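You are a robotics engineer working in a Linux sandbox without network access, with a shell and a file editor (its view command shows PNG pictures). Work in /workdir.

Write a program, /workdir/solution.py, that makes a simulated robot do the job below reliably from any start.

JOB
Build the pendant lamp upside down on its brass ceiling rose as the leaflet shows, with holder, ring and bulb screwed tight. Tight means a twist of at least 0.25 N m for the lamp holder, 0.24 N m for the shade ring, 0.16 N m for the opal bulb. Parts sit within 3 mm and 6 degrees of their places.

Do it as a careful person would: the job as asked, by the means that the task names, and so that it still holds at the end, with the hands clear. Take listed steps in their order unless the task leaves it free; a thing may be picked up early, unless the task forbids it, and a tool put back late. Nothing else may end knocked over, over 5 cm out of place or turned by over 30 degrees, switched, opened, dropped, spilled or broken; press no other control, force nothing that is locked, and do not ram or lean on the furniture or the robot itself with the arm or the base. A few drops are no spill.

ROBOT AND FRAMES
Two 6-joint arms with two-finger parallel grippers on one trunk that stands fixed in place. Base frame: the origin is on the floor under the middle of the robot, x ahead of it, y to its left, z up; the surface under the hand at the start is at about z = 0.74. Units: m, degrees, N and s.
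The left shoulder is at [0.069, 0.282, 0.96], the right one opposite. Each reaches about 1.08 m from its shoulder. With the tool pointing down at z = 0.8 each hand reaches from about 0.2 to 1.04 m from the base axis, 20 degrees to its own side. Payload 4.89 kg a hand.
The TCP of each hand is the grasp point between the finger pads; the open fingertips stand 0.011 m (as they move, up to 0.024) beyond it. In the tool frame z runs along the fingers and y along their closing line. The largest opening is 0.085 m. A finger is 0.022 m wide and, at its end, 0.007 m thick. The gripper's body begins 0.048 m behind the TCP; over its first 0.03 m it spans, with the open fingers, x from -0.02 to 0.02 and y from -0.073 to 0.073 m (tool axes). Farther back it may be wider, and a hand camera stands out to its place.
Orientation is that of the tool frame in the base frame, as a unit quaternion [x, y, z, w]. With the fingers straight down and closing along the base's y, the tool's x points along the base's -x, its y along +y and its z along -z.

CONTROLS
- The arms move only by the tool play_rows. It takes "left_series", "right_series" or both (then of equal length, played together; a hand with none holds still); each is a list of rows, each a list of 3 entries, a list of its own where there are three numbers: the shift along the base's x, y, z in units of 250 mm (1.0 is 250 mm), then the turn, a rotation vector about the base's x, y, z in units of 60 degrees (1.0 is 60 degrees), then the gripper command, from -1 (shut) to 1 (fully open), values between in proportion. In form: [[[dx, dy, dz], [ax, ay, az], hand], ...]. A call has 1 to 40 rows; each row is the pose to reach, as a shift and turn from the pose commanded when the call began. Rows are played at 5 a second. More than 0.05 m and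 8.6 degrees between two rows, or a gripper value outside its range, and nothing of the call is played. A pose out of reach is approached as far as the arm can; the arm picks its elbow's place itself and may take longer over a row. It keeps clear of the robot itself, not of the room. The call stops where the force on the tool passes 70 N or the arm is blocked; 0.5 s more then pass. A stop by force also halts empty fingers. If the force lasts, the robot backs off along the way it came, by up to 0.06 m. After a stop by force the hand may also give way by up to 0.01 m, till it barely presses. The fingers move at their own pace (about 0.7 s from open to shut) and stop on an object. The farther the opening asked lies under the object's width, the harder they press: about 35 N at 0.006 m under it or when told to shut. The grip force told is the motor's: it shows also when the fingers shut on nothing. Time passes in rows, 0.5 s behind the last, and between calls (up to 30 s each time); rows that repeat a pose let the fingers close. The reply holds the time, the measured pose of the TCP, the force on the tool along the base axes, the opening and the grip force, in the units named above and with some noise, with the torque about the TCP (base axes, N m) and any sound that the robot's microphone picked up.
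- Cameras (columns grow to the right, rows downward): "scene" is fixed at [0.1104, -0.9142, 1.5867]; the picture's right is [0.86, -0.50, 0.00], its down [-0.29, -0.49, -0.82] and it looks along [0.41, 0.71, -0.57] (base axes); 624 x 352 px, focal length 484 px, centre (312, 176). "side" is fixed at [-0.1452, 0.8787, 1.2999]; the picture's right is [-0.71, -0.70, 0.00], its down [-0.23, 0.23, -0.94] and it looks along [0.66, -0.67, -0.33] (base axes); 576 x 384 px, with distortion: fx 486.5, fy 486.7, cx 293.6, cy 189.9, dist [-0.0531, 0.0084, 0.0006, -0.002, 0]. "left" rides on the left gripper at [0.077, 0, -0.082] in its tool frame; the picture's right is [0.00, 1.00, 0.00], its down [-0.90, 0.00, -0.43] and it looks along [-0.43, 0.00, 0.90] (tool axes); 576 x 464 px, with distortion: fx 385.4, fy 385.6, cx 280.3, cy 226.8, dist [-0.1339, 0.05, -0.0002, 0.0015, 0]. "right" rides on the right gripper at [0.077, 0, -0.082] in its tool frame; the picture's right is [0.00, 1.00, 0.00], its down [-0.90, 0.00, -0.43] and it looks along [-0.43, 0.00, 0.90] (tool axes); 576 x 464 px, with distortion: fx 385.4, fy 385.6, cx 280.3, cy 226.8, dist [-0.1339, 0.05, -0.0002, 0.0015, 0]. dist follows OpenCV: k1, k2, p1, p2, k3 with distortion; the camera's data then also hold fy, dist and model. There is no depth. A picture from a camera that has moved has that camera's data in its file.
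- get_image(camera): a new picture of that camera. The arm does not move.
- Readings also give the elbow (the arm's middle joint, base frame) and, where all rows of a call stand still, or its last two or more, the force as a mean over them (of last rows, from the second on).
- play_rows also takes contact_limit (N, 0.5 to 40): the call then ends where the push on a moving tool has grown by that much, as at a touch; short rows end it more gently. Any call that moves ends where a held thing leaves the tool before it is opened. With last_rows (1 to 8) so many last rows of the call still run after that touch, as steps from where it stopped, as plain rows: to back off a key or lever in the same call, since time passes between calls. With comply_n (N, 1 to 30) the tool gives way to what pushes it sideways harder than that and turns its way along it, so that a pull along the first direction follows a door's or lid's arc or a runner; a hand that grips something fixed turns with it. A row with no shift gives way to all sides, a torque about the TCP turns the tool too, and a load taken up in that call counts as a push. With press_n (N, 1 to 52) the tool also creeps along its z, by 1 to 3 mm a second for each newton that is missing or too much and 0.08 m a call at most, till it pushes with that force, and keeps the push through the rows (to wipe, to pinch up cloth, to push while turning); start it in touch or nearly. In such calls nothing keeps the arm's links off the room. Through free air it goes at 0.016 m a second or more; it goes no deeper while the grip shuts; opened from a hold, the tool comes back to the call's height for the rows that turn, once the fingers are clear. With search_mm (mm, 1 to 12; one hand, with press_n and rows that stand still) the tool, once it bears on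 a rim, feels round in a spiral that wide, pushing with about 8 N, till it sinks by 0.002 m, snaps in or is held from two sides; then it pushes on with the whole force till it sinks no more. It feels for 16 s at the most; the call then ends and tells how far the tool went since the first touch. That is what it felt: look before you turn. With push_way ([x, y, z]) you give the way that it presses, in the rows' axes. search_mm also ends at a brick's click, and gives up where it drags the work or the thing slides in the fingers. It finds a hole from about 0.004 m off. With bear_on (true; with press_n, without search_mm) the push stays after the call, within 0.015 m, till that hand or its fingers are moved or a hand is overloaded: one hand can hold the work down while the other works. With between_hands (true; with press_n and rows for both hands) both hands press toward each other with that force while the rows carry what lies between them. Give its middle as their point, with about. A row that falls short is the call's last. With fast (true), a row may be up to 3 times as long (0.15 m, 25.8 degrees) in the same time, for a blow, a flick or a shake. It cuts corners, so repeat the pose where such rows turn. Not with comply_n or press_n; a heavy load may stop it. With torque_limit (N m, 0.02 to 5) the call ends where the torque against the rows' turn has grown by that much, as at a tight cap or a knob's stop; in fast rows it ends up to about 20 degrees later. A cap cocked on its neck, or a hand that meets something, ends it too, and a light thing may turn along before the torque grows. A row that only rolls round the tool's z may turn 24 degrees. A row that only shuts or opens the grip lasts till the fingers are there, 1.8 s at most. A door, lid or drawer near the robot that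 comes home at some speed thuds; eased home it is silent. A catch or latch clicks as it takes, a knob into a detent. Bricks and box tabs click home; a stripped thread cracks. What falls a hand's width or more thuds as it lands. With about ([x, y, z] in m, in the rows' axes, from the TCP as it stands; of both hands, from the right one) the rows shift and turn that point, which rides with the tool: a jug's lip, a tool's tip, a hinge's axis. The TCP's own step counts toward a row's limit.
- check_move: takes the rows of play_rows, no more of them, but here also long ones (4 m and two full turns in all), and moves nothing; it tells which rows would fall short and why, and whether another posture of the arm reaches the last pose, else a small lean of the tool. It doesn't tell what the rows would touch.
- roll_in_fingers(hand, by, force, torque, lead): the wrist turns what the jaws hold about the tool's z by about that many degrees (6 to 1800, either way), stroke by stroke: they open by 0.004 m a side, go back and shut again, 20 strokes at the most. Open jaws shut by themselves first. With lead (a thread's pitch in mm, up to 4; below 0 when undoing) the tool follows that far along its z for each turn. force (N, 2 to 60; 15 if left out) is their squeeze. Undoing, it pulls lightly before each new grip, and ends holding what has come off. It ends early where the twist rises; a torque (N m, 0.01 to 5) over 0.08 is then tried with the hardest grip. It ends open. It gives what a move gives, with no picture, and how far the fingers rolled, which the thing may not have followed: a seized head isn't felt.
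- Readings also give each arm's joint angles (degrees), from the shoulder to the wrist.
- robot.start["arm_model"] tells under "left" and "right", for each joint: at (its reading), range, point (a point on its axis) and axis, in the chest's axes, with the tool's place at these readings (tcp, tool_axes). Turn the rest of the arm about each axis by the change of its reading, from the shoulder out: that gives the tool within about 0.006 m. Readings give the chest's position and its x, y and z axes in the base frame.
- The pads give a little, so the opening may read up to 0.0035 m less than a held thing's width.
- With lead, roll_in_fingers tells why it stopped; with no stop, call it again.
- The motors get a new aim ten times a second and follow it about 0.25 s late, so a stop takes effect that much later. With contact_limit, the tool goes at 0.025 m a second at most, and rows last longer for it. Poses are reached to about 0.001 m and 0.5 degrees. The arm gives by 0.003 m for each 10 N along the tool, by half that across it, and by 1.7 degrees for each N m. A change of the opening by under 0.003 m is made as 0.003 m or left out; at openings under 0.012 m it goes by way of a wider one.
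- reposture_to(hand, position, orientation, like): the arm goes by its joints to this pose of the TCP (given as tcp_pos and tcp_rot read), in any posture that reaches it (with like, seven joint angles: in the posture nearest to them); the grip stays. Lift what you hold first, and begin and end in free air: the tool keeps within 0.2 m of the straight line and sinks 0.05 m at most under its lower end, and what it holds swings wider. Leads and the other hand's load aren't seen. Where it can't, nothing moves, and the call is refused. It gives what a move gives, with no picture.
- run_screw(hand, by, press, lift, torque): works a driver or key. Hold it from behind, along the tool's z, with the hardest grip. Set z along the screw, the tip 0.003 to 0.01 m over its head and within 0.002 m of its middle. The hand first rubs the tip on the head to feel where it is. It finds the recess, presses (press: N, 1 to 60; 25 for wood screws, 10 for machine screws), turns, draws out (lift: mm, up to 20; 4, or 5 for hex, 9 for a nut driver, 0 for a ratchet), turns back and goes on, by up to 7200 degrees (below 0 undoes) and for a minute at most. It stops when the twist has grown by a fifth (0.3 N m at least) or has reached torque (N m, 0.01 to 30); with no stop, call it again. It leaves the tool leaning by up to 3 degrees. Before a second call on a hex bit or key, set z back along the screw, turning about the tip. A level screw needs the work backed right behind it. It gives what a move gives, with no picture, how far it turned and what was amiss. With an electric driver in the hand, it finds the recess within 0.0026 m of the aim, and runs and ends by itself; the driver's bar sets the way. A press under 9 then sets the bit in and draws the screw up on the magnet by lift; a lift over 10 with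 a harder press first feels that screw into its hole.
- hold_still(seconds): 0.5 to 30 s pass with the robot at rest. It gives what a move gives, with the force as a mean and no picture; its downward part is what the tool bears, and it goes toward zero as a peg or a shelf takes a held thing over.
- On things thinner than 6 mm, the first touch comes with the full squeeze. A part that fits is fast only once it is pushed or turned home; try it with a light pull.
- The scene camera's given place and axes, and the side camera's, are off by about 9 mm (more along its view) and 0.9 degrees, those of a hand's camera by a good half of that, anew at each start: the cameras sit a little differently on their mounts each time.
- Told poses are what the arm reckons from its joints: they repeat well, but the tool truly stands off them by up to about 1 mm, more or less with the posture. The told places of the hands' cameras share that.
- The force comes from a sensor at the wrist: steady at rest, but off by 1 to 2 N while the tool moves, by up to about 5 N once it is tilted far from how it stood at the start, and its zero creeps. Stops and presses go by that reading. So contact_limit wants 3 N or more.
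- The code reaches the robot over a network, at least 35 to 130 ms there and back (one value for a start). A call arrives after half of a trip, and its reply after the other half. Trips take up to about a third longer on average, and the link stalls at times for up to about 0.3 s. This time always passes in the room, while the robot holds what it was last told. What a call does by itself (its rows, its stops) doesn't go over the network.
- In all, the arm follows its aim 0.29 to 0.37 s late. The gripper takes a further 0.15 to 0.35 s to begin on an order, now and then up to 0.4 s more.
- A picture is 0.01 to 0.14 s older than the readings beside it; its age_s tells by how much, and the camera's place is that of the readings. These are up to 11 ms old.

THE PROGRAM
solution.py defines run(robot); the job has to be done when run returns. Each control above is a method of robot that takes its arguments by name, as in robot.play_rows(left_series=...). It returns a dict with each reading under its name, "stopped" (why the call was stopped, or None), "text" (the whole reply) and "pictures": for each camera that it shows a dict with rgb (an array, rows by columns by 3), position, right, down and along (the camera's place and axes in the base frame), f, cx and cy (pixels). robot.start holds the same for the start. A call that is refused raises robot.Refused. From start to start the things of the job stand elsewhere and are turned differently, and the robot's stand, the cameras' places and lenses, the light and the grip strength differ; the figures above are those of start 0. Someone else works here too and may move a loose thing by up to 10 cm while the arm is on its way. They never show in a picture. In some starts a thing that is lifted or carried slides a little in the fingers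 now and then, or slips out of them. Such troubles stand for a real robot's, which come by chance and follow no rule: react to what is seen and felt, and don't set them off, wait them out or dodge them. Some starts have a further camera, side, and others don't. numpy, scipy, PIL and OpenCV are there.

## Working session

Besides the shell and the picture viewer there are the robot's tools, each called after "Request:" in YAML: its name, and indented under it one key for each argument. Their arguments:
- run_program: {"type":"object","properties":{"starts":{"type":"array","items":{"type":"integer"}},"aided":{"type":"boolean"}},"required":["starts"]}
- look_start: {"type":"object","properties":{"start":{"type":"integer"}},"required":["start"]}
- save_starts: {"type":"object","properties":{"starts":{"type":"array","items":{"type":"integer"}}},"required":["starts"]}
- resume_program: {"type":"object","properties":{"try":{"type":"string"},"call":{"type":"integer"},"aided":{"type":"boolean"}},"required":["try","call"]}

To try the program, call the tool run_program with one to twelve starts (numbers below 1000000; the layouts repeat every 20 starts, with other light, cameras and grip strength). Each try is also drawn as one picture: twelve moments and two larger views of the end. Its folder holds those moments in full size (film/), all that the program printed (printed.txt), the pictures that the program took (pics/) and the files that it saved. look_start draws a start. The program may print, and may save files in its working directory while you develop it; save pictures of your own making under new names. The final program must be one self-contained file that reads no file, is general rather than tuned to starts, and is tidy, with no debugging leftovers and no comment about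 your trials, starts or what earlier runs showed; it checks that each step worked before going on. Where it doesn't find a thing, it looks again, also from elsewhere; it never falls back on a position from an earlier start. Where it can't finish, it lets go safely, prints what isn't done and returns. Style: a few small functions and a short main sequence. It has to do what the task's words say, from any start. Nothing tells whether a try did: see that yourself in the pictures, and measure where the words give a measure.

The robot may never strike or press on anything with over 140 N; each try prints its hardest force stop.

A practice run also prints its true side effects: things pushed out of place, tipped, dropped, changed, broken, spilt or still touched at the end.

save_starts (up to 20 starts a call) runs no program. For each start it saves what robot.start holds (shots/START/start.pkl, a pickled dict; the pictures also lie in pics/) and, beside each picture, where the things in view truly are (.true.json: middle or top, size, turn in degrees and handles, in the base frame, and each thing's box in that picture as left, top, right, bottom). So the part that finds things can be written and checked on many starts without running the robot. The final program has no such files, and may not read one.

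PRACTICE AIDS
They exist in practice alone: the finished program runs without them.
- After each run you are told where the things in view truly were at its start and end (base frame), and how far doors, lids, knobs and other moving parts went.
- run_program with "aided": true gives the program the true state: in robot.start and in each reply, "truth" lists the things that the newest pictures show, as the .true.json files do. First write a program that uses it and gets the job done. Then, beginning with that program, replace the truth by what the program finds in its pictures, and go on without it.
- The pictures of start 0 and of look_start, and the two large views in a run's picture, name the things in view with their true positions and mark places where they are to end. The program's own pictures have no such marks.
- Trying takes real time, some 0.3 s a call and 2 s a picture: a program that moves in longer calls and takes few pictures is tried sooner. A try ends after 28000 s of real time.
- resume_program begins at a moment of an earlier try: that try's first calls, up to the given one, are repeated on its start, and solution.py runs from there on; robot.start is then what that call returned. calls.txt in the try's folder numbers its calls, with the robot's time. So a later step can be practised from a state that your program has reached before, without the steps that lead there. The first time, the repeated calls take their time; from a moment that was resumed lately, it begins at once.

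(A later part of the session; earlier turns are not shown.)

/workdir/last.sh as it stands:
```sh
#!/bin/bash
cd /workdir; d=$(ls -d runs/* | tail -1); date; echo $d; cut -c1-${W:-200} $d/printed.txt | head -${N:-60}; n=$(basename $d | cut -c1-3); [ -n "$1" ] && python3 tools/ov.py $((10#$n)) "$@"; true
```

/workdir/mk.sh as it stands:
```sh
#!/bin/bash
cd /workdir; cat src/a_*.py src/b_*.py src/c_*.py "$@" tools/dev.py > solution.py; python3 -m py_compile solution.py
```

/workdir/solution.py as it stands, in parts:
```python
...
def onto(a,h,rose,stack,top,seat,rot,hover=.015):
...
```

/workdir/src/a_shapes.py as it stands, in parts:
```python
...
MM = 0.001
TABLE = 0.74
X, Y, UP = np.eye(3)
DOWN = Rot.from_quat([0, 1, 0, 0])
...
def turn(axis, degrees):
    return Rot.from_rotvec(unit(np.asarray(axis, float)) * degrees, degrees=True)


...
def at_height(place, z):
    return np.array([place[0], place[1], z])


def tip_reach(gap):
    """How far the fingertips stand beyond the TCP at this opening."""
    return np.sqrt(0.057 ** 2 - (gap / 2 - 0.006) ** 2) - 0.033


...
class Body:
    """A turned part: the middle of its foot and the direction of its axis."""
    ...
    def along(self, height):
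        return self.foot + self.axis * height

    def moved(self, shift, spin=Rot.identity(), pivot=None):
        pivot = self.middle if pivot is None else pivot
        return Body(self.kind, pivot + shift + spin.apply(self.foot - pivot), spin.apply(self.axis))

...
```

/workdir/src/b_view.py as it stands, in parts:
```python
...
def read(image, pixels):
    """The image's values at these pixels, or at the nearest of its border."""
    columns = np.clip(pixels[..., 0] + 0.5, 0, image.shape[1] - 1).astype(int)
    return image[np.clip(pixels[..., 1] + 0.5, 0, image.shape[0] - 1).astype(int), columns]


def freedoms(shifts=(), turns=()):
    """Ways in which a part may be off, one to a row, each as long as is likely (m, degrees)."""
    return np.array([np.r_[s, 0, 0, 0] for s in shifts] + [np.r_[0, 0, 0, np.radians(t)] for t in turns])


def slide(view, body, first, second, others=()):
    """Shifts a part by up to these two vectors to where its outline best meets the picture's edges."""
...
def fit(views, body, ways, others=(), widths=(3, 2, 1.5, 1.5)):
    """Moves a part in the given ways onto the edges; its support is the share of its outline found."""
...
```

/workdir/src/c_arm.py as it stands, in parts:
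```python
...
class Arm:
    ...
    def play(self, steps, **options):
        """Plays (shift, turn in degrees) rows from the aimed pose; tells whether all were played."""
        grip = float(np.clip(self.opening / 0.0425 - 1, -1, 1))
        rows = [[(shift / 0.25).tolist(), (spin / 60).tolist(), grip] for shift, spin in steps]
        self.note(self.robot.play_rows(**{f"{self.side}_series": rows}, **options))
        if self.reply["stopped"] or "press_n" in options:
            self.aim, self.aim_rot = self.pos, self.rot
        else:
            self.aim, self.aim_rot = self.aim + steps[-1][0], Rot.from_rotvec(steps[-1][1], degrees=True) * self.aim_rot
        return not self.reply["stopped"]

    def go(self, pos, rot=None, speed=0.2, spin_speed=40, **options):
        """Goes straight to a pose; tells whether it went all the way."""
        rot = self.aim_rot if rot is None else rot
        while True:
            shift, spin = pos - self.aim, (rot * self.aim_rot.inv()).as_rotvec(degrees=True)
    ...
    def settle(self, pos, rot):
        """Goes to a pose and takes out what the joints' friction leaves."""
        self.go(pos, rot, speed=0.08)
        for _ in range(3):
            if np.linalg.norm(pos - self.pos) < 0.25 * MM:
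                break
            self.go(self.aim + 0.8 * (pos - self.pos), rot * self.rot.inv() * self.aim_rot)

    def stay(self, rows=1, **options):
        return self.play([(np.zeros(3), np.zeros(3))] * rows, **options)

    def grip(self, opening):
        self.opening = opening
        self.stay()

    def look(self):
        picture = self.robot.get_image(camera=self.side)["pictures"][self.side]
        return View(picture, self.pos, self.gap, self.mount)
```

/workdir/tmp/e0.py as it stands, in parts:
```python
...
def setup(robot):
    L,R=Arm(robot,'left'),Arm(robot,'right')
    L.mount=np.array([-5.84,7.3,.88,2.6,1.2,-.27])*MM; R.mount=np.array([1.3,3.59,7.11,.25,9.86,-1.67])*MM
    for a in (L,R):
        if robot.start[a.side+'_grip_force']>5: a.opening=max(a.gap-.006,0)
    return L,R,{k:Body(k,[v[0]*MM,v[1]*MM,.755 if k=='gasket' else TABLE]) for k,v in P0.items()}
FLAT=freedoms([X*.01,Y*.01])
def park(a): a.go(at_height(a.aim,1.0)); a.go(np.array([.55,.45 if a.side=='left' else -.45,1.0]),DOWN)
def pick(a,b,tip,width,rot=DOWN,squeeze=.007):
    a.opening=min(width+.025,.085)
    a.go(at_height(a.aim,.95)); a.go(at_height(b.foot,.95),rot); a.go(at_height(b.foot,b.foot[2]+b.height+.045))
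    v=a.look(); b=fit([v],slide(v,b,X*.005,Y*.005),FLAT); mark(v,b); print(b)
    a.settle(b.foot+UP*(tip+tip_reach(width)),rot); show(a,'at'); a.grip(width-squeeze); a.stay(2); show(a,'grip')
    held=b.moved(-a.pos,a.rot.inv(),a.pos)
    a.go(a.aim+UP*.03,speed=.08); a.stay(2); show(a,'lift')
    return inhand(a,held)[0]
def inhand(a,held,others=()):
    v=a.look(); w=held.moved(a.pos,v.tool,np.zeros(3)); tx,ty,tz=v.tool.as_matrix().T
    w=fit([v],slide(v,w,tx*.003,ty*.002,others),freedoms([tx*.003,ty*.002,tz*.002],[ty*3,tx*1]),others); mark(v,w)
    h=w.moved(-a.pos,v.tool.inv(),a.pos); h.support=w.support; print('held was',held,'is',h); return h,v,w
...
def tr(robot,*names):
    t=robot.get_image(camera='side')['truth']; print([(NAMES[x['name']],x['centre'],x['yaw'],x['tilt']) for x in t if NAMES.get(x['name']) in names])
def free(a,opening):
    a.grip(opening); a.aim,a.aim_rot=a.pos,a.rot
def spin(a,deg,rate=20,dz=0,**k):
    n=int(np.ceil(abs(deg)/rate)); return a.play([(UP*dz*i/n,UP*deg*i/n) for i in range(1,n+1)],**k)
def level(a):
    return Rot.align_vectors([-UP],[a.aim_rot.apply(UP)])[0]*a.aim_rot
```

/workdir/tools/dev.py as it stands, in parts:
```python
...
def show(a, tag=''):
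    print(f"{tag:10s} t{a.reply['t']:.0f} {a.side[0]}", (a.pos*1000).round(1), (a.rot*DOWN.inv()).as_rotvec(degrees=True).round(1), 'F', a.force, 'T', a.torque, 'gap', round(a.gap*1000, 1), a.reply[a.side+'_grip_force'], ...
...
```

```bash
cd /workdir; ./last.sh 0.8 4
```

```text
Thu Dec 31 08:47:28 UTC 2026
runs/008_start0
<gasket [761.  101.1 755.2] ax [-0.005 -0.003  1.   ] s0.91>
grip       t302 l [760.9 100.6 773.2] [ -0.5  -0.1 -19.7] F [-0.1  0.4 -0.3] T [-0.07 -0.01  0.  ] gap 56.5 0.0 w -5.3  
held was <gasket [ 0.1  0.3 18. ] ax [ 0.001 -0.012 -1.   ] s0.00> is <gasket [ 0.4 -0.2 17.6] ax [-0.008 -0.011 -1.   ] s0.84>
grip       t304 l [761.  100.6 773.5] [ -0.5  -0.1 -19.7] F [-0.4  0.2 -0.6] T [-0.04 -0.05 -0.01] gap 53.6 0.6 w -5.3  
held was <gasket [ 0.1  0.3 18. ] ax [ 0.001 -0.012 -1.   ] s0.00> is <gasket [-1.5 -0.1 20.8] ax [ 0.036 -0.011 -0.999] s0.87>
held was <gasket [ 0.1  0.3 18. ] ax [ 0.001 -0.012 -1.   ] s0.00> is <gasket [ 2.8  0.5 18.2] ax [ 0.015 -0.009 -1.   ] s0.13>
held was <gasket [ 2.8  0.5 18.2] ax [ 0.015 -0.009 -1.   ] s0.13> is <gasket [ 4.1  0.7 18.1] ax [ 0.03  -0.009 -1.   ] s0.12>
<rose [707.5 -60.7 740. ] ax [0. 0. 1.] s0.90> <holder [707.8 -61.  829. ] ax [0. 0. 1.] s0.87>
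over       t317 l [711.9 -61.  904.9] [ 0.2 -0.3 -0.1] F [ 0.3  0.  -0.7] T [-0.01  0.04 -0.02] gap 53.1 0.1 w 26.9  
down       t320 l [712.  -61.2 882.1] [ 0.2 -0.3 -0.1] F [-0.3  0.  -0.3] T [-0.02 -0.04 -0.01] gap 53.1 0.1 w 26.9  
foot z 0.12403794615254615
held was <gasket [ 4.1  0.7 18.1] ax [ 0.03  -0.009 -1.   ] s0.12> is <gasket [ 7.1 -0.4 17.7] ax [ 0.067 -0.006 -0.998] s0.46>
down       t322 l [711.9 -61.6 873.5] [ 0.3 -0.3 -0.1] F [-0.1  0.   1.2] T [0.04 0.   0.01] gap 53.1 0.3 w 26.9 stop 6 (left): the force on the tool changed by as much as was asked 
foot z 0.11543794615254621
held was <gasket [ 4.1  0.7 18.1] ax [ 0.03  -0.009 -1.   ] s0.12> is <gasket [ 5.  -0.5 18.5] ax [ 0.05  -0.004 -0.999] s0.46>
<gasket [707.9 -60.9 849.8] ax [ 0.016 -0.004  1.   ] s0.67>
<shade [ 734.1 -273.1  740. ] ax [0. 0. 1.] s0.98>
grip       t340 r [ 734.3 -352.   793.3] [0.1 0.  0. ] F [-1.7  0.5  0.6] T [-0.11 -0.16  0.07] gap 3.2 30.8 w -5.6  
lift       t343 r [ 734.  -351.6  823.5] [-0.1 -0.2 -0.1] F [-0.2  0.2 -2. ] T [-0.21 -0.06 -0.01] gap 3.2 30.9 w -5.5  
held was <shade [ 0.2 78.8 53.5] ax [ 0.     0.002 -1.   ] s0.00> is <shade [ 0.2 76.6 53.1] ax [-0.001  0.007 -1.   ] s0.78>
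held was <shade [ 0.2 76.6 53.1] ax [-0.001  0.007 -1.   ] s0.78> is <shade [ 0.2 76.6 53.2] ax [-0.001  0.007 -1.   ] s0.78>
                                                                                                                                                                                                        
```

View /workdir/tmp/a.png

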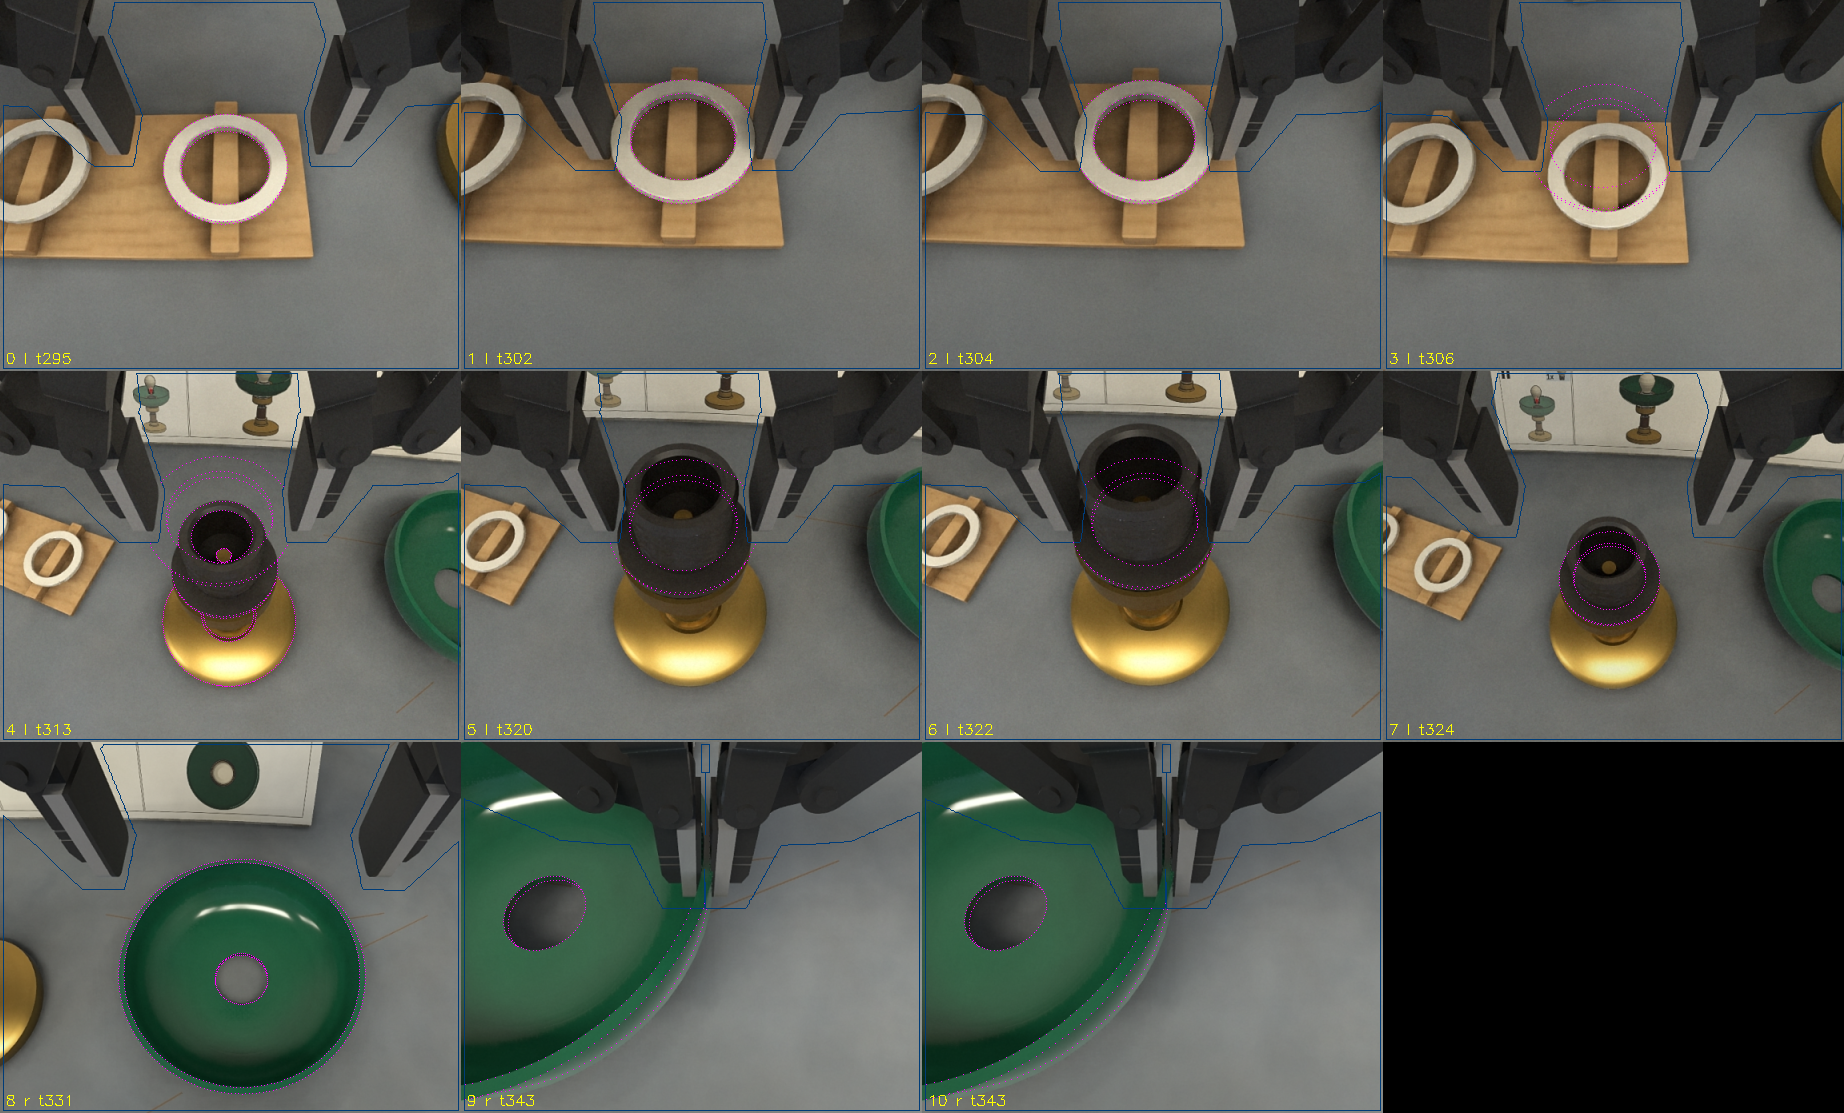

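```bash
cd /workdir; sed -n '/^def onto/,/^def run/p' tmp/e3.py | head -n -1 >> tmp/e0.py; cat > tmp/e3.py <<'E'
def run(robot):
    L,R,B=setup(robot); a=L
    free(a,.06); a.go(at_height(a.aim,.95)); a.go(a.aim,DOWN)
    rose=Body('rose',[.7075,-.061,TABLE]); holder=Body('holder',rose.along(.089)); rot=turn(UP,-20)*DOWN
    b=B['gasket']; a.opening=.07; a.go(at_height(b.foot,.95),rot); a.go(at_height(b.foot,.81))
    p=b.foot+UP*(-.002+tip_reach(.054)); a.settle(p,rot); h=b.moved(-a.pos,a.rot.inv(),a.pos)
    for g in (.052,.0505,.049,.046,.04):
        a.grip(.06); a.grip(g); a.stay(2); show(a,'grip'); a.go(a.aim+UP*.015,speed=.05); show(a,'lift'); a.look(); a.go(a.aim-UP*.015,speed=.05)
    a.grip(.07); a.go(at_height(b.foot,.81)); a.grip(.022)
    b=Body('gasket',[.793,.187,.755]); a.go(at_height(b.foot,.82)); v=a.look(); b=fit([v],slide(v,b,X*.005,Y*.005),FLAT)
    p=b.foot+UP*(.0005+tip_reach(.008))+rot.apply(Y)*.023; a.go(p+UP*.01); a.settle(p,rot); a.grip(0); a.stay(2); show(a,'wall'); a.go(a.aim+UP*.015,speed=.05)
    h=b.moved(-p,a.rot.inv(),p); h=inhand(a,h)[0]
    onto(a,h,rose,[holder],.145,.114,DOWN); free(a,.016); a.look(); a.go(a.aim+UP*.03); a.look(); tr(robot,'gasket')
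E
./mk.sh tmp/e0.py tmp/e3.py
```

```text
(no output)
```

Request:
resume_program:
  try: "007_start0"
  call: 195
  aided: true

```text
start 0: the program ran to its end; ended at 366 s after 71 calls; force stops 0; side effects: none; picture: runs/009_start0/film.png
truly, at the start (base frame, m): brass ceiling rose middle [0.707, -0.062, 0.789], turned -17.0 degrees; brass collar middle [0.547, 0.011, 0.748], turned 63.0 degrees; walnut sleeve middle [0.785, 0.295, 0.757], turned -116.0 degrees; knurled spacer middle [0.641, 0.339, 0.747], turned -71.0 degrees; brass gallery middle [0.633, 0.101, 0.75], turned -91.0 degrees; shade gasket middle [0.793, 0.187, 0.757], turned -110.0 degrees; shade gasket middle [0.761, 0.101, 0.757], turned -110.0 degrees; green glass shade middle [0.734, -0.273, 0.764], turned -11.0 degrees; lamp holder middle [0.59, 0.266, 0.768], turned 88.0 degrees; shade ring middle [0.532, 0.115, 0.747], turned -116.0 degrees; opal bulb middle [0.535, -0.22, 0.761], turned -105.0 degrees; bulb holder middle [0.565, -0.31, 0.752], turned -90.0 degrees; gasket holder middle [0.777, 0.144, 0.747], turned -110.0 degrees
truly, at the end (base frame, m): brass ceiling rose middle [0.708, -0.061, 0.789], turned -29.0 degrees; brass collar middle [0.708, -0.061, 0.77], turned 55.0 degrees; walnut sleeve middle [0.708, -0.062, 0.795], turned -125.0 degrees; brass gallery middle [0.708, -0.061, 0.836], turned -104.0 degrees; shade gasket middle [0.708, -0.06, 0.856], turned -92.0 degrees; shade gasket middle [0.769, 0.106, 0.757], turned -110.0 degrees; green glass shade middle [0.734, -0.273, 0.764], turned -11.0 degrees; lamp holder middle [0.708, -0.061, 0.857], turned 63.0 degrees; shade ring middle [0.532, 0.115, 0.747], turned -116.0 degrees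; opal bulb middle [0.535, -0.22, 0.761], turned -105.0 degrees; gasket holder middle [0.784, 0.15, 0.747], turned -110.0 degrees; bulb holder middle [0.565, -0.31, 0.752], turned -90.0 degrees; pendant leaflet middle [1.002, -0.141, 0.873], turned -94.0 degrees
0.5  0.3 -0.3] F [-0.5  0.2  1. ] T [-0.02 -0.03  0.  ] gap 10.1 34.9 w 25.2 stop 2 (left): the force on the tool changed by as much as was asked 
foot z 0.1449697860203787
held was <gasket [ -0.4 -23.3  23.8] ax [-0.022  0.015 -1.   ] s0.88> is <gasket [ -0.4 -23.3  23.8] ax [-0.025  0.014 -1.   ] s0.86>
[('gasket', [0.708, -0.06, 0.856], -92.0, 0), ('gasket', [0.769, 0.106, 0.757], -110.0, 0)]
```

```bash
cd /workdir; ./last.sh 0.8 4
```

```text
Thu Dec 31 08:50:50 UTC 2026
runs/009_start0
grip       t303 l [761.3 100.6 773.2] [ -0.5  -0.1 -19.7] F [ 0.   0.  -0.3] T [-0.02  0.01 -0.02] gap 52.7 0.8 w -5.3  
lift       t304 l [761.4 100.6 788.4] [ -0.5  -0.1 -19.7] F [ 0.3 -0.1 -0.9] T [ 0.01  0.03 -0.01] gap 52.5 0.0 w -5.3  
grip       t311 l [761.7 100.4 779.5] [ -0.2  -0.2 -19.6] F [-0.4 -0.1  2.5] T [0.05 0.   0.  ] gap 50.4 0.2 w -5.2  
lift       t312 l [761.2 100.8 788. ] [ -0.2  -0.2 -19.6] F [-0.1 -0.1  0. ] T [0.02 0.   0.  ] gap 50.4 0.0 w -5.2  
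grip       t317 l [761.2 100.8 779.8] [ -0.2  -0.2 -19.6] F [-0.3 -0.2  2.1] T [ 0.02 -0.01 -0.01] gap 49.6 0.6 w -5.2  
lift       t318 l [761.1 100.7 788.3] [ -0.2  -0.2 -19.6] F [ 0.3 -0.2 -0.1] T [ 0.02  0.04 -0.02] gap 49.1 0.0 w -5.2  
grip       t325 l [761.9 100.7 780.5] [ -0.1  -0.3 -19.5] F [-0.3  0.5  2.5] T [ 0.    0.06 -0.01] gap 44.3 1.4 w -5.1  
lift       t327 l [760.8 100.6 788. ] [ -0.7  -0.2 -19.5] F [ 0.2 -0.1 -0.5] T [ 0.01  0.04 -0.01] gap 47.3 0.1 w -5.2  
grip       t333 l [761.3 100.6 781.3] [ -0.2  -0.2 -19.5] F [-0.1 -0.4  3.1] T [0.11 0.03 0.  ] gap 39.9 0.1 w -5.0  
lift       t334 l [761.2 100.4 788.2] [ -0.2  -0.2 -19.9] F [ 0.2 -0.7 -0.1] T [ 0.12  0.01 -0.03] gap 39.9 0.2 w -5.5  
wall       t349 l [803.7 207.3 778.8] [  0.1  -0.2 -19.7] F [-1.4 -1.4 18.8] T [-0.15  0.2  -0.02] gap 10.1 34.6 w -13.7  
held was <gasket [  0.1 -23.2  24.3] ax [-0.001  0.008 -1.   ] s0.00> is <gasket [ -0.6 -23.3  23.9] ax [-0.011  0.01  -1.   ] s0.86>
held was <gasket [ -0.6 -23.3  23.9] ax [-0.011  0.01  -1.   ] s0.86> is <gasket [ -0.4 -23.3  23.8] ax [-0.022  0.015 -1.   ] s0.88>
<rose [707.8 -61.1 740. ] ax [0. 0. 1.] s0.89> <holder [708.1 -61.5 829. ] ax [0. 0. 1.] s0.87>
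over       t362 l [707.6 -37.8 908.7] [ 0.1  0.1 -0.3] F [-0.6  0.   8.1] T [-0.1  -0.11  0.  ] gap 10.1 35.1 w 25.2  
down       t363 l [707.5 -37.8 908.8] [ 0.5  0.3 -0.3] F [-0.5  0.2  1. ] T [-0.02 -0.03  0.  ] gap 10.1 34.9 w 25.2 stop 2 (left): the force on the tool changed by as much as was asked 
foot z 0.1449697860203787
held was <gasket [ -0.4 -23.3  23.8] ax [-0.022  0.015 -1.   ] s0.88> is <gasket [ -0.4 -23.3  23.8] ax [-0.025  0.014 -1.   ] s0.86>
[('gasket', [0.708, -0.06, 0.856], -92.0, 0), ('gasket', [0.769, 0.106, 0.757], -110.0, 0)]
                                                                                                                                                                                                        
```

View /workdir/tmp/a.png

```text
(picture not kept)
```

```bash
cd /workdir; tail -3 runs/009_start0/calls.txt; python3 - <<'E'
s=open('src/c_arm.py').read()
old=s[s.index('        if self.reply["stopped"] or "press_n"'):s.index('        return not self.reply["stopped"]')]
new='''        self.aim, self.aim_rot = self.aim + steps[-1][0], Rot.from_rotvec(steps[-1][1], degrees=True) * self.aim_rot
        strayed = np.linalg.norm(self.aim - self.pos) > 1.5 * MM or (self.aim_rot * self.rot.inv()).magnitude() > 0.02
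        if self.reply["stopped"] or (strayed and np.linalg.norm(self.force) < 2):
            self.aim, self.aim_rot = self.pos, self.rot
        elif "press_n" in options:
            self.aim = at_height(self.aim, self.pos[2] - (1 + 0.3 * self.force[2]) * MM)
'''
open('src/c_arm.py','w').write(s.replace(old,new))
E
cat > tmp/e3.py <<'E'
def run(robot):
    L,R,B=setup(robot)
    rose=Body('rose',[.7075,-.061,TABLE]); holder=Body('holder',rose.along(.089)); g1=Body('gasket',rose.along(.114)); shade=Body('shade',rose.along(.118))
    park(L); a=R; b=B['shade']
    a.opening=.085; a.go(at_height(b.foot,.9)); v=a.look(); b=fit([v],slide(v,b,X*.005,Y*.005),FLAT); print(b)
    a.opening=.03; p=b.foot-Y*.0775+UP*(.030+.024); a.go(p+UP*.04); a.settle(p,DOWN); a.grip(0); a.stay(2); show(a,'grip'); h=b.moved(-a.pos,a.rot.inv(),a.pos)
    a.go(a.aim+UP*.03,speed=.05); h=inhand(a,h)[0]
    onto(a,h,rose,[holder,g1],.145,.118,DOWN); free(a,.02); a.go(at_height(a.aim,.97)); park(a)
    a=L; rot=turn(UP,-20)*DOWN; a.opening=.07
    b=Body('gasket',[.769,.106,.755]); a.go(at_height(b.foot,.97),rot); a.go(at_height(b.foot,.82)); v=a.look(); b=fit([v],slide(v,b,X*.005,Y*.005),FLAT); a.opening=.02
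    p=b.foot+UP*(.0012+tip_reach(.008))+rot.apply(Y)*.023; a.go(p+UP*.01); a.settle(p,rot); a.grip(0); a.stay(2); show(a,'wall'); a.go(a.aim+UP*.015,speed=.05)
    h=b.moved(-p,a.rot.inv(),p); h=inhand(a,h)[0]; a.go(at_height(a.aim,.96)); a.go(at_height(rose.foot,.96)+Y*.023,DOWN)
    onto(a,h,rose,[holder,shade],.145,.122,DOWN); free(a,.016); a.go(a.aim+UP*.02); a.opening=.043; a.go(rose.along(.19)); a.look()
    a.go(rose.along(.14),contact_limit=4,speed=.02); show(a,'pat'); print(a.pos[2]-tip_reach(.043)-TABLE); a.go(rose.along(.23))
    h=pick(a,B['ring'],.004,.052); a.go(at_height(a.aim,.96)); a.go(at_height(rose.foot,.96))
    onto(a,h,rose,[holder,shade],.145,.126,DOWN); tr(robot,'rose','gasket','shade','ring')
    c=a.pos.copy()
    for s in range(12):
        ok=spin(a,-160-a.wrist,12,press_n=5,torque_limit=.1); show(a,'turn'); z=a.pos[2]
        tr(robot,'rose','ring')
        a.go(at_height(c,z)); a.grip(.06); spin(a,150-a.wrist); a.settle(at_height(c,z),level(a)); a.grip(.04)
        if not ok: break
    show(a,'again')
    for i in range(16):
        spin(a,-4,2,press_n=16); show(a,'tight')
        if a.torque[2]>.4: break
    tr(robot,'rose','ring','holder','shade'); a.go(a.pos); a.grip(.06); a.go(rose.along(.23)); a.look(); park(a)
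E
./mk.sh tmp/e0.py tmp/e3.py
```

```text
264 365.9 s play_rows
265 366.0 s get_image
266 366.1 s get_image
```

Request:
resume_program:
  try: "009_start0"
  call: 264
  aided: true

```text
start 0: the program ran to its end; ended at 577 s after 147 calls; force stops 0; side effects: none; picture: runs/010_start0/film.png
truly, at the start (base frame, m): brass ceiling rose middle [0.707, -0.062, 0.789], turned -17.0 degrees; brass collar middle [0.547, 0.011, 0.748], turned 63.0 degrees; walnut sleeve middle [0.785, 0.295, 0.757], turned -116.0 degrees; knurled spacer middle [0.641, 0.339, 0.747], turned -71.0 degrees; brass gallery middle [0.633, 0.101, 0.75], turned -91.0 degrees; shade gasket middle [0.793, 0.187, 0.757], turned -110.0 degrees; shade gasket middle [0.761, 0.101, 0.757], turned -110.0 degrees; green glass shade middle [0.734, -0.273, 0.764], turned -11.0 degrees; lamp holder middle [0.59, 0.266, 0.768], turned 88.0 degrees; shade ring middle [0.532, 0.115, 0.747], turned -116.0 degrees; opal bulb middle [0.535, -0.22, 0.761], turned -105.0 degrees; bulb holder middle [0.565, -0.31, 0.752], turned -90.0 degrees; gasket holder middle [0.777, 0.144, 0.747], turned -110.0 degrees
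truly, at the end (base frame, m): brass ceiling rose middle [0.708, -0.061, 0.789], turned -30.0 degrees; brass collar middle [0.708, -0.061, 0.77], turned 54.0 degrees; walnut sleeve middle [0.708, -0.061, 0.795], turned -126.0 degrees; brass gallery middle [0.708, -0.061, 0.836], turned -105.0 degrees; shade gasket middle [0.766, 0.107, 0.757], turned -115.0 degrees; green glass shade middle [0.708, -0.061, 0.882], turned -16.0 degrees; lamp holder middle [0.708, -0.061, 0.857], turned 59.0 degrees; shade ring middle [0.708, -0.061, 0.873], turned -120.0 degrees; opal bulb middle [0.535, -0.22, 0.761], turned -105.0 degrees; bulb holder middle [0.565, -0.31, 0.752], turned -90.0 degrees
8.5 -61.  887.1] [ -0.   -0.1 107.2] F [-2.2  1.9 16.7] T [0.02 0.05 0.33] gap 50.8 31.3 w 134.3  
tight      t568 l [708.4 -61.  887. ] [ -0.1  -0.1 103.3] F [ 0.4  0.6 16.3] T [0.   0.15 0.41] gap 50.8 31.4 w 130.3  
[('rose', [0.708, -0.061, 0.789], -30.0, 0), ('shade', [0.708, -0.061, 0.882], -15.0, 0), ('holder', [0.708, -0.061, 0.857], 59.0, 0), ('ring', [0.708, -0.061, 0.873], -120.0, 0)]
```

```bash
cd /workdir; N=80 W=170 ./last.sh 0.7 4 2 4 7 9 12 13 -1
```

```text
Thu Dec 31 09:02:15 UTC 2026
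runs/010_start0
<shade [ 734.  -273.5  740. ] ax [0. 0. 1.] s0.98>
grip       t379 r [ 734.  -350.9  794.1] [-0.1 -0.3  0. ] F [-0.9  0.1  0.1] T [ 0.02 -0.09  0.05] gap 3.2 31.0 w -5.5  
held was <shade [ 0.3 77.5 53.9] ax [-0.006 -0.002 -1.   ] s0.00> is <shade [ 0.1 76.7 54.1] ax [-0.005  0.006 -1.   ] s0.80>
held was <shade [ 0.1 76.7 54.1] ax [-0.005  0.006 -1.   ] s0.80> is <shade [ 0.1 76.5 54.2] ax [-0.005  0.01  -1.   ] s0.84>
<rose [707.7 -60.8 740. ] ax [0. 0. 1.] s0.44> <holder [708.  -60.8 829. ] ax [0. 0. 1.] s0.81>
over       t392 r [ 708.2 -137.3  941.8] [ 0.  -0.2  0. ] F [ 0.4  0.6 -2.1] T [-0.25  0.03  0.  ] gap 3.2 30.9 w 12.7  
down       t393 r [ 707.9 -137.7  931. ] [ 0.  -0.2  0. ] F [ 0.   1.1 -1.5] T [-0.32 -0.03  0.  ] gap 3.2 31.0 w 12.6  
foot z 0.13680247969989057
held was <shade [ 0.1 76.5 54.2] ax [-0.005  0.01  -1.   ] s0.84> is <shade [-0.  76.7 54.6] ax [-0.003  0.01  -1.   ] s0.75>
down       t396 r [ 707.7 -138.1  912. ] [ 0.3  0.  -0.2] F [ 0.5 -1.1 -0.4] T [-0.08 -0.15 -0.08] gap 3.6 31.3 w 12.7  
foot z 0.11780247969989055
held was <shade [ 0.1 76.5 54.2] ax [-0.005  0.01  -1.   ] s0.84> is <shade [-0.1 76.9 53.8] ax [-0.004  0.001 -1.   ] s0.81>
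wall       t414 l [775.8 127.6 780.7] [ -0.3   0.1 -19.9] F [-0.2 -0.2 -0.3] T [ 0.03 -0.02 -0.01] gap 0.0 28.2 w -7.9  
held was <gasket [  0.  -22.8  25.3] ax [ 0.001 -0.006 -1.   ] s0.00> is <gasket [ -0.5 -20.5  24. ] ax [-0.023 -0.001 -1.   ] s0.25>
held was <gasket [ -0.5 -20.5  24. ] ax [-0.023 -0.001 -1.   ] s0.25> is <gasket [  2.8 -20.5  23.4] ax [-0.034  0.002 -0.999] s0.19>
<rose [707.5 -61.  740. ] ax [0. 0. 1.] s0.00> <holder [708.4 -61.6 829. ] ax [0. 0. 1.] s0.87>
over       t430 l [711.3 -41.  910.7] [ 0.6  0.1 -0.3] F [-1.   0.  -0.5] T [-0.02 -0.15 -0.01] gap 0.0 28.3 w 25.5  
down       t432 l [711.1 -41.  908.4] [ 0.6  0.1 -0.3] F [-0.5  0.   0.4] T [ 0.03 -0.07  0.01] gap 0.0 27.8 w 25.5 stop 3 (left): the force on the tool changed by as muc
foot z 0.14497427194529267
held was <gasket [  2.8 -20.5  23.4] ax [-0.034  0.002 -0.999] s0.19> is <gasket [  2.7 -18.3  23.6] ax [-0.026  0.002 -1.   ] s0.36>
pat        t439 l [707.5 -61.1 883.8] [ 0.6  0.1 -0.3] F [0.  0.5 0.6] T [-0.08 -0.03  0.  ] gap 42.8 0.1 w 26.9 stop 13 (left): the force on the tool changed by as much 
0.12194792620146444
<ring [531.8 115.1 740. ] ax [0. 0. 1.] s0.82>
at         t450 l [532.1 114.8 764.1] [ 0.1 -0.3  0.2] F [ 0.2 -0.3 -0.4] T [0.02 0.03 0.  ] gap 76.9 0.1 w 19.4  
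grip       t453 l [532.1 114.8 764.1] [ 0.  -0.3  0.2] F [ 0.  -0.2 -0.4] T [0.02 0.   0.  ] gap 51.7 34.0 w 19.4  
lift       t456 l [532.1 114.9 794.3] [ 0.1 -0.3  0.2] F [-0.3  0.  -0.4] T [ 0.01 -0.05  0.01] gap 51.7 34.2 w 19.4  
held was <ring [ 0.4  0.3 24.1] ax [-0.006 -0.    -1.   ] s0.00> is <ring [ 0.2 -0.2 23.5] ax [ 0.002 -0.003 -1.   ] s0.88>
held was <ring [ 0.2 -0.2 23.5] ax [ 0.002 -0.003 -1.   ] s0.88> is <ring [ 0.  -0.2 23.6] ax [ 0.008 -0.004 -1.   ] s0.86>
<rose [707.5 -61.  740. ] ax [0. 0. 1.] s0.00> <holder [708.1 -61.1 829. ] ax [0. 0. 1.] s0.88>
over       t469 l [707.4 -60.5 910.5] [0.3 0.1 0.2] F [ 0.3 -0.4 -0.7] T [ 0.05  0.05 -0.01] gap 51.7 33.9 w 27.3  
down       t471 l [708.2 -60.6 899.9] [0.3 0.2 0.2] F [-1.5  0.7 -1.3] T [-0.01  0.    0.01] gap 51.7 34.0 w 27.2 stop 4 (left): the force on the tool changed by as much 
foot z 0.1363264835579463
held was <ring [ 0.  -0.2 23.6] ax [ 0.008 -0.004 -1.   ] s0.86> is <ring [-0.  -0.2 23.8] ax [ 0.019  0.001 -1.   ] s0.92>
[('rose', [0.708, -0.061, 0.79], -29.0, 0), ('gasket', [0.708, -0.059, 0.856], -92.0, 0), ('gasket', [0.766, 0.107, 0.757], -115.0, 0), ('shade', [0.708, -0.06, 0.882], -
turn       t477 l [708.1 -60.5 898.7] [ -0.2   0.3 172.8] F [-1.9  1.1  5.2] T [0.01 0.02 0.05] gap 51.7 34.0 w -160.3  
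[('rose', [0.708, -0.061, 0.789], -30.0, 0), ('ring', [0.708, -0.061, 0.882], 57.0, 0)]
turn       t496 l [708.2 -61.  896.6] [  0.5  -0.2 173. ] F [-0.6  0.4  4.1] T [0.06 0.   0.04] gap 51.7 34.8 w -160.0  
[('rose', [0.708, -0.061, 0.789], -30.0, 0), ('ring', [0.708, -0.061, 0.88], 107.0, 0)]
turn       t515 l [708.2 -60.8 894.6] [  0.2  -0.  173.3] F [-0.9  0.5  3.9] T [ 0.06 -0.04  0.03] gap 50.4 30.9 w -159.7  
[('rose', [0.708, -0.061, 0.789], -30.0, 0), ('ring', [0.708, -0.061, 0.878], 158.0, 0)]
turn       t533 l [708.1 -60.5 892.7] [  0.3   0.3 173.1] F [-1.2  0.8  5.8] T [ 0.04 -0.02  0.05] gap 51.7 34.6 w -160.0  
[('rose', [0.708, -0.061, 0.789], -30.0, 0), ('ring', [0.708, -0.061, 0.875], -152.0, 0)]
turn       t550 l [708.4 -60.9 890.7] [  0.2  -0.  177.6] F [0.1 0.  0.7] T [ 0.04 -0.04 -0.16] gap 51.7 34.6 w -155.4 stop 26 (left): the torque grew by the amount asked
[('rose', [0.708, -0.061, 0.789], -30.0, 0), ('ring', [0.708, -0.061, 0.873], -98.0, 0)]
again      t562 l [708.1 -60.7 890.5] [  0.3  -0.  122.8] F [ 0.9 -0.1  0.1] T [ 0.08 -0.02  0.  ] gap 51.2 32.6 w 149.7  
tight      t563 l [708.1 -61.  889. ] [ -0.   -0.1 119.2] F [-1.3  1.  13.6] T [-0.01  0.02  0.23] gap 50.8 31.7 w 146.2  
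tight      t564 l [708.3 -61.3 888. ] [ -0.3  -0.1 115.2] F [ 0.5  0.3 14.3] T [-0.01  0.02  0.28] gap 50.8 31.3 w 142.2  
tight      t566 l [708.5 -61.  887.1] [ -0.   -0.1 111.2] F [ 0.6 -0.1 15.2] T [0.01 0.   0.31] gap 50.8 31.2 w 138.2  
tight      t567 l [708.5 -61.  887.1] [ -0.   -0.1 107.2] F [-2.2  1.9 16.7] T [0.02 0.05 0.33] gap 50.8 31.3 w 134.3  
tight      t568 l [708.4 -61.  887. ] [ -0.1  -0.1 103.3] F [ 0.4  0.6 16.3] T [0.   0.15 0.41] gap 50.8 31.4 w 130.3  
[('rose', [0.708, -0.061, 0.789], -30.0, 0), ('shade', [0.708, -0.061, 0.882], -15.0, 0), ('holder', [0.708, -0.061, 0.857], 59.0, 0), ('ring', [0.708, -0.061, 0.873], -1
                                                                                                                                                                          
```

View /workdir/tmp/a.png

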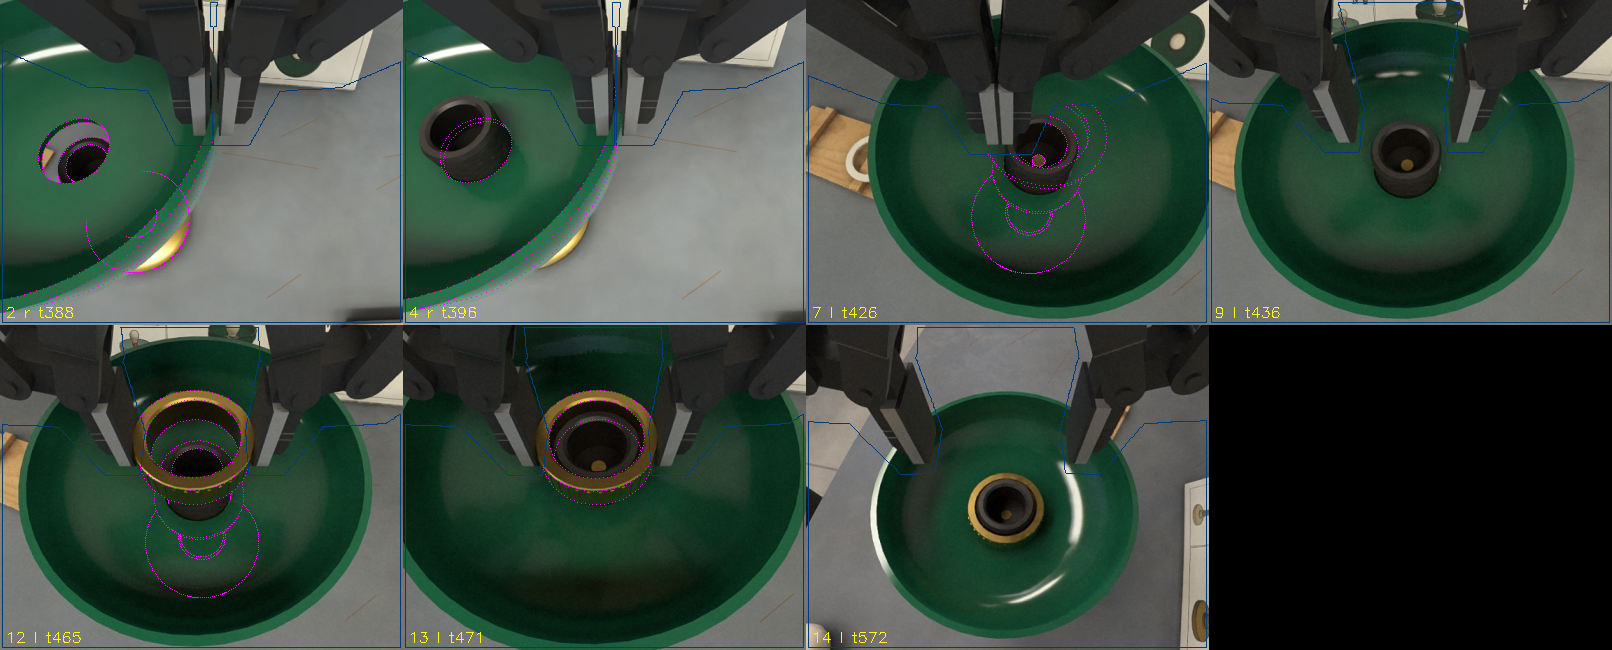

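```bash
cd /workdir; cat > tmp/e3.py <<'E'
def run(robot):
    L,R,B=setup(robot); a=L; park(R); rot=turn(UP,-20)*DOWN; b=B['gasket']; ty=rot.apply(Y)
    def see(b):
        a.opening=.075; a.go(b.foot+UP*.055,rot); a.stay(3); v=a.look(); b=fit([v],slide(v,b,X*.008,Y*.008),freedoms([X*.005,Y*.005,UP*.0001],[X*5,Y*5])); print(b); return b
    a.go(at_height(b.foot,.9),rot)
    for depth,g in ((-.002,0),(-.001,0),(0,0),(.0006,0),(0,.005)):
        b=see(b); a.opening=.019; p=b.foot+UP*(depth+tip_reach(.008))+ty*.0235; a.go(p+UP*.012); a.stay(3); a.settle(p,rot); a.grip(g); a.stay(2); show(a,f'wall{depth}')
        a.go(a.aim+UP*.015,speed=.05); a.stay(20); show(a,'up'); h=inhand(a,b.moved(-p,a.rot.inv(),p))[0]; a.go(p,speed=.03); a.grip(.019); a.go(a.aim+UP*.02)
    for g in (.052,.05,.047):
        b=see(b); p=b.foot+UP*(-.005+tip_reach(.054)); a.settle(p,rot); a.grip(g); a.stay(2); show(a,f'out{g}')
        a.go(a.aim+UP*.004,speed=.05); a.stay(20); show(a,'up'); h=inhand(a,b.moved(-p,a.rot.inv(),p))[0]; tr(robot,'gasket'); a.go(p,speed=.03); a.grip(.07); a.go(a.aim+UP*.02)
    b=see(b); a.opening=.019; p=b.foot+UP*(-.0005+tip_reach(.008))+ty*.0235; a.go(p+UP*.012); a.stay(3); a.settle(p,rot); a.grip(0); a.go(a.aim+UP*.04)
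    q=np.array([.69,.23,TABLE]); a.go(a.aim+at_height(q-b.foot,0)); a.go(at_height(a.aim,.76),contact_limit=3); a.grip(.019); a.go(a.aim+UP*.02); b=Body('gasket',q)
    for press in (0,4):
        b=see(b); a.opening=.019; p=b.foot+UP*(tip_reach(.008))+ty*.0235; a.go(p+UP*.012); a.stay(3); a.settle(p+UP*.002,rot); a.go(p-UP*.003,speed=.008,contact_limit=3); show(a,'touch'); a.opening=0
        a.stay(8,**({'press_n':press} if press else {})); show(a,'table')
        a.go(p+UP*.015,speed=.05); a.stay(20); show(a,'up'); h=inhand(a,b.moved(-p,a.rot.inv(),p))[0]; a.go(p+UP*.005,speed=.03); a.grip(.019); a.go(a.aim+UP*.02)
E
./mk.sh tmp/e0.py tmp/e3.py
```

```text
(no output)
```

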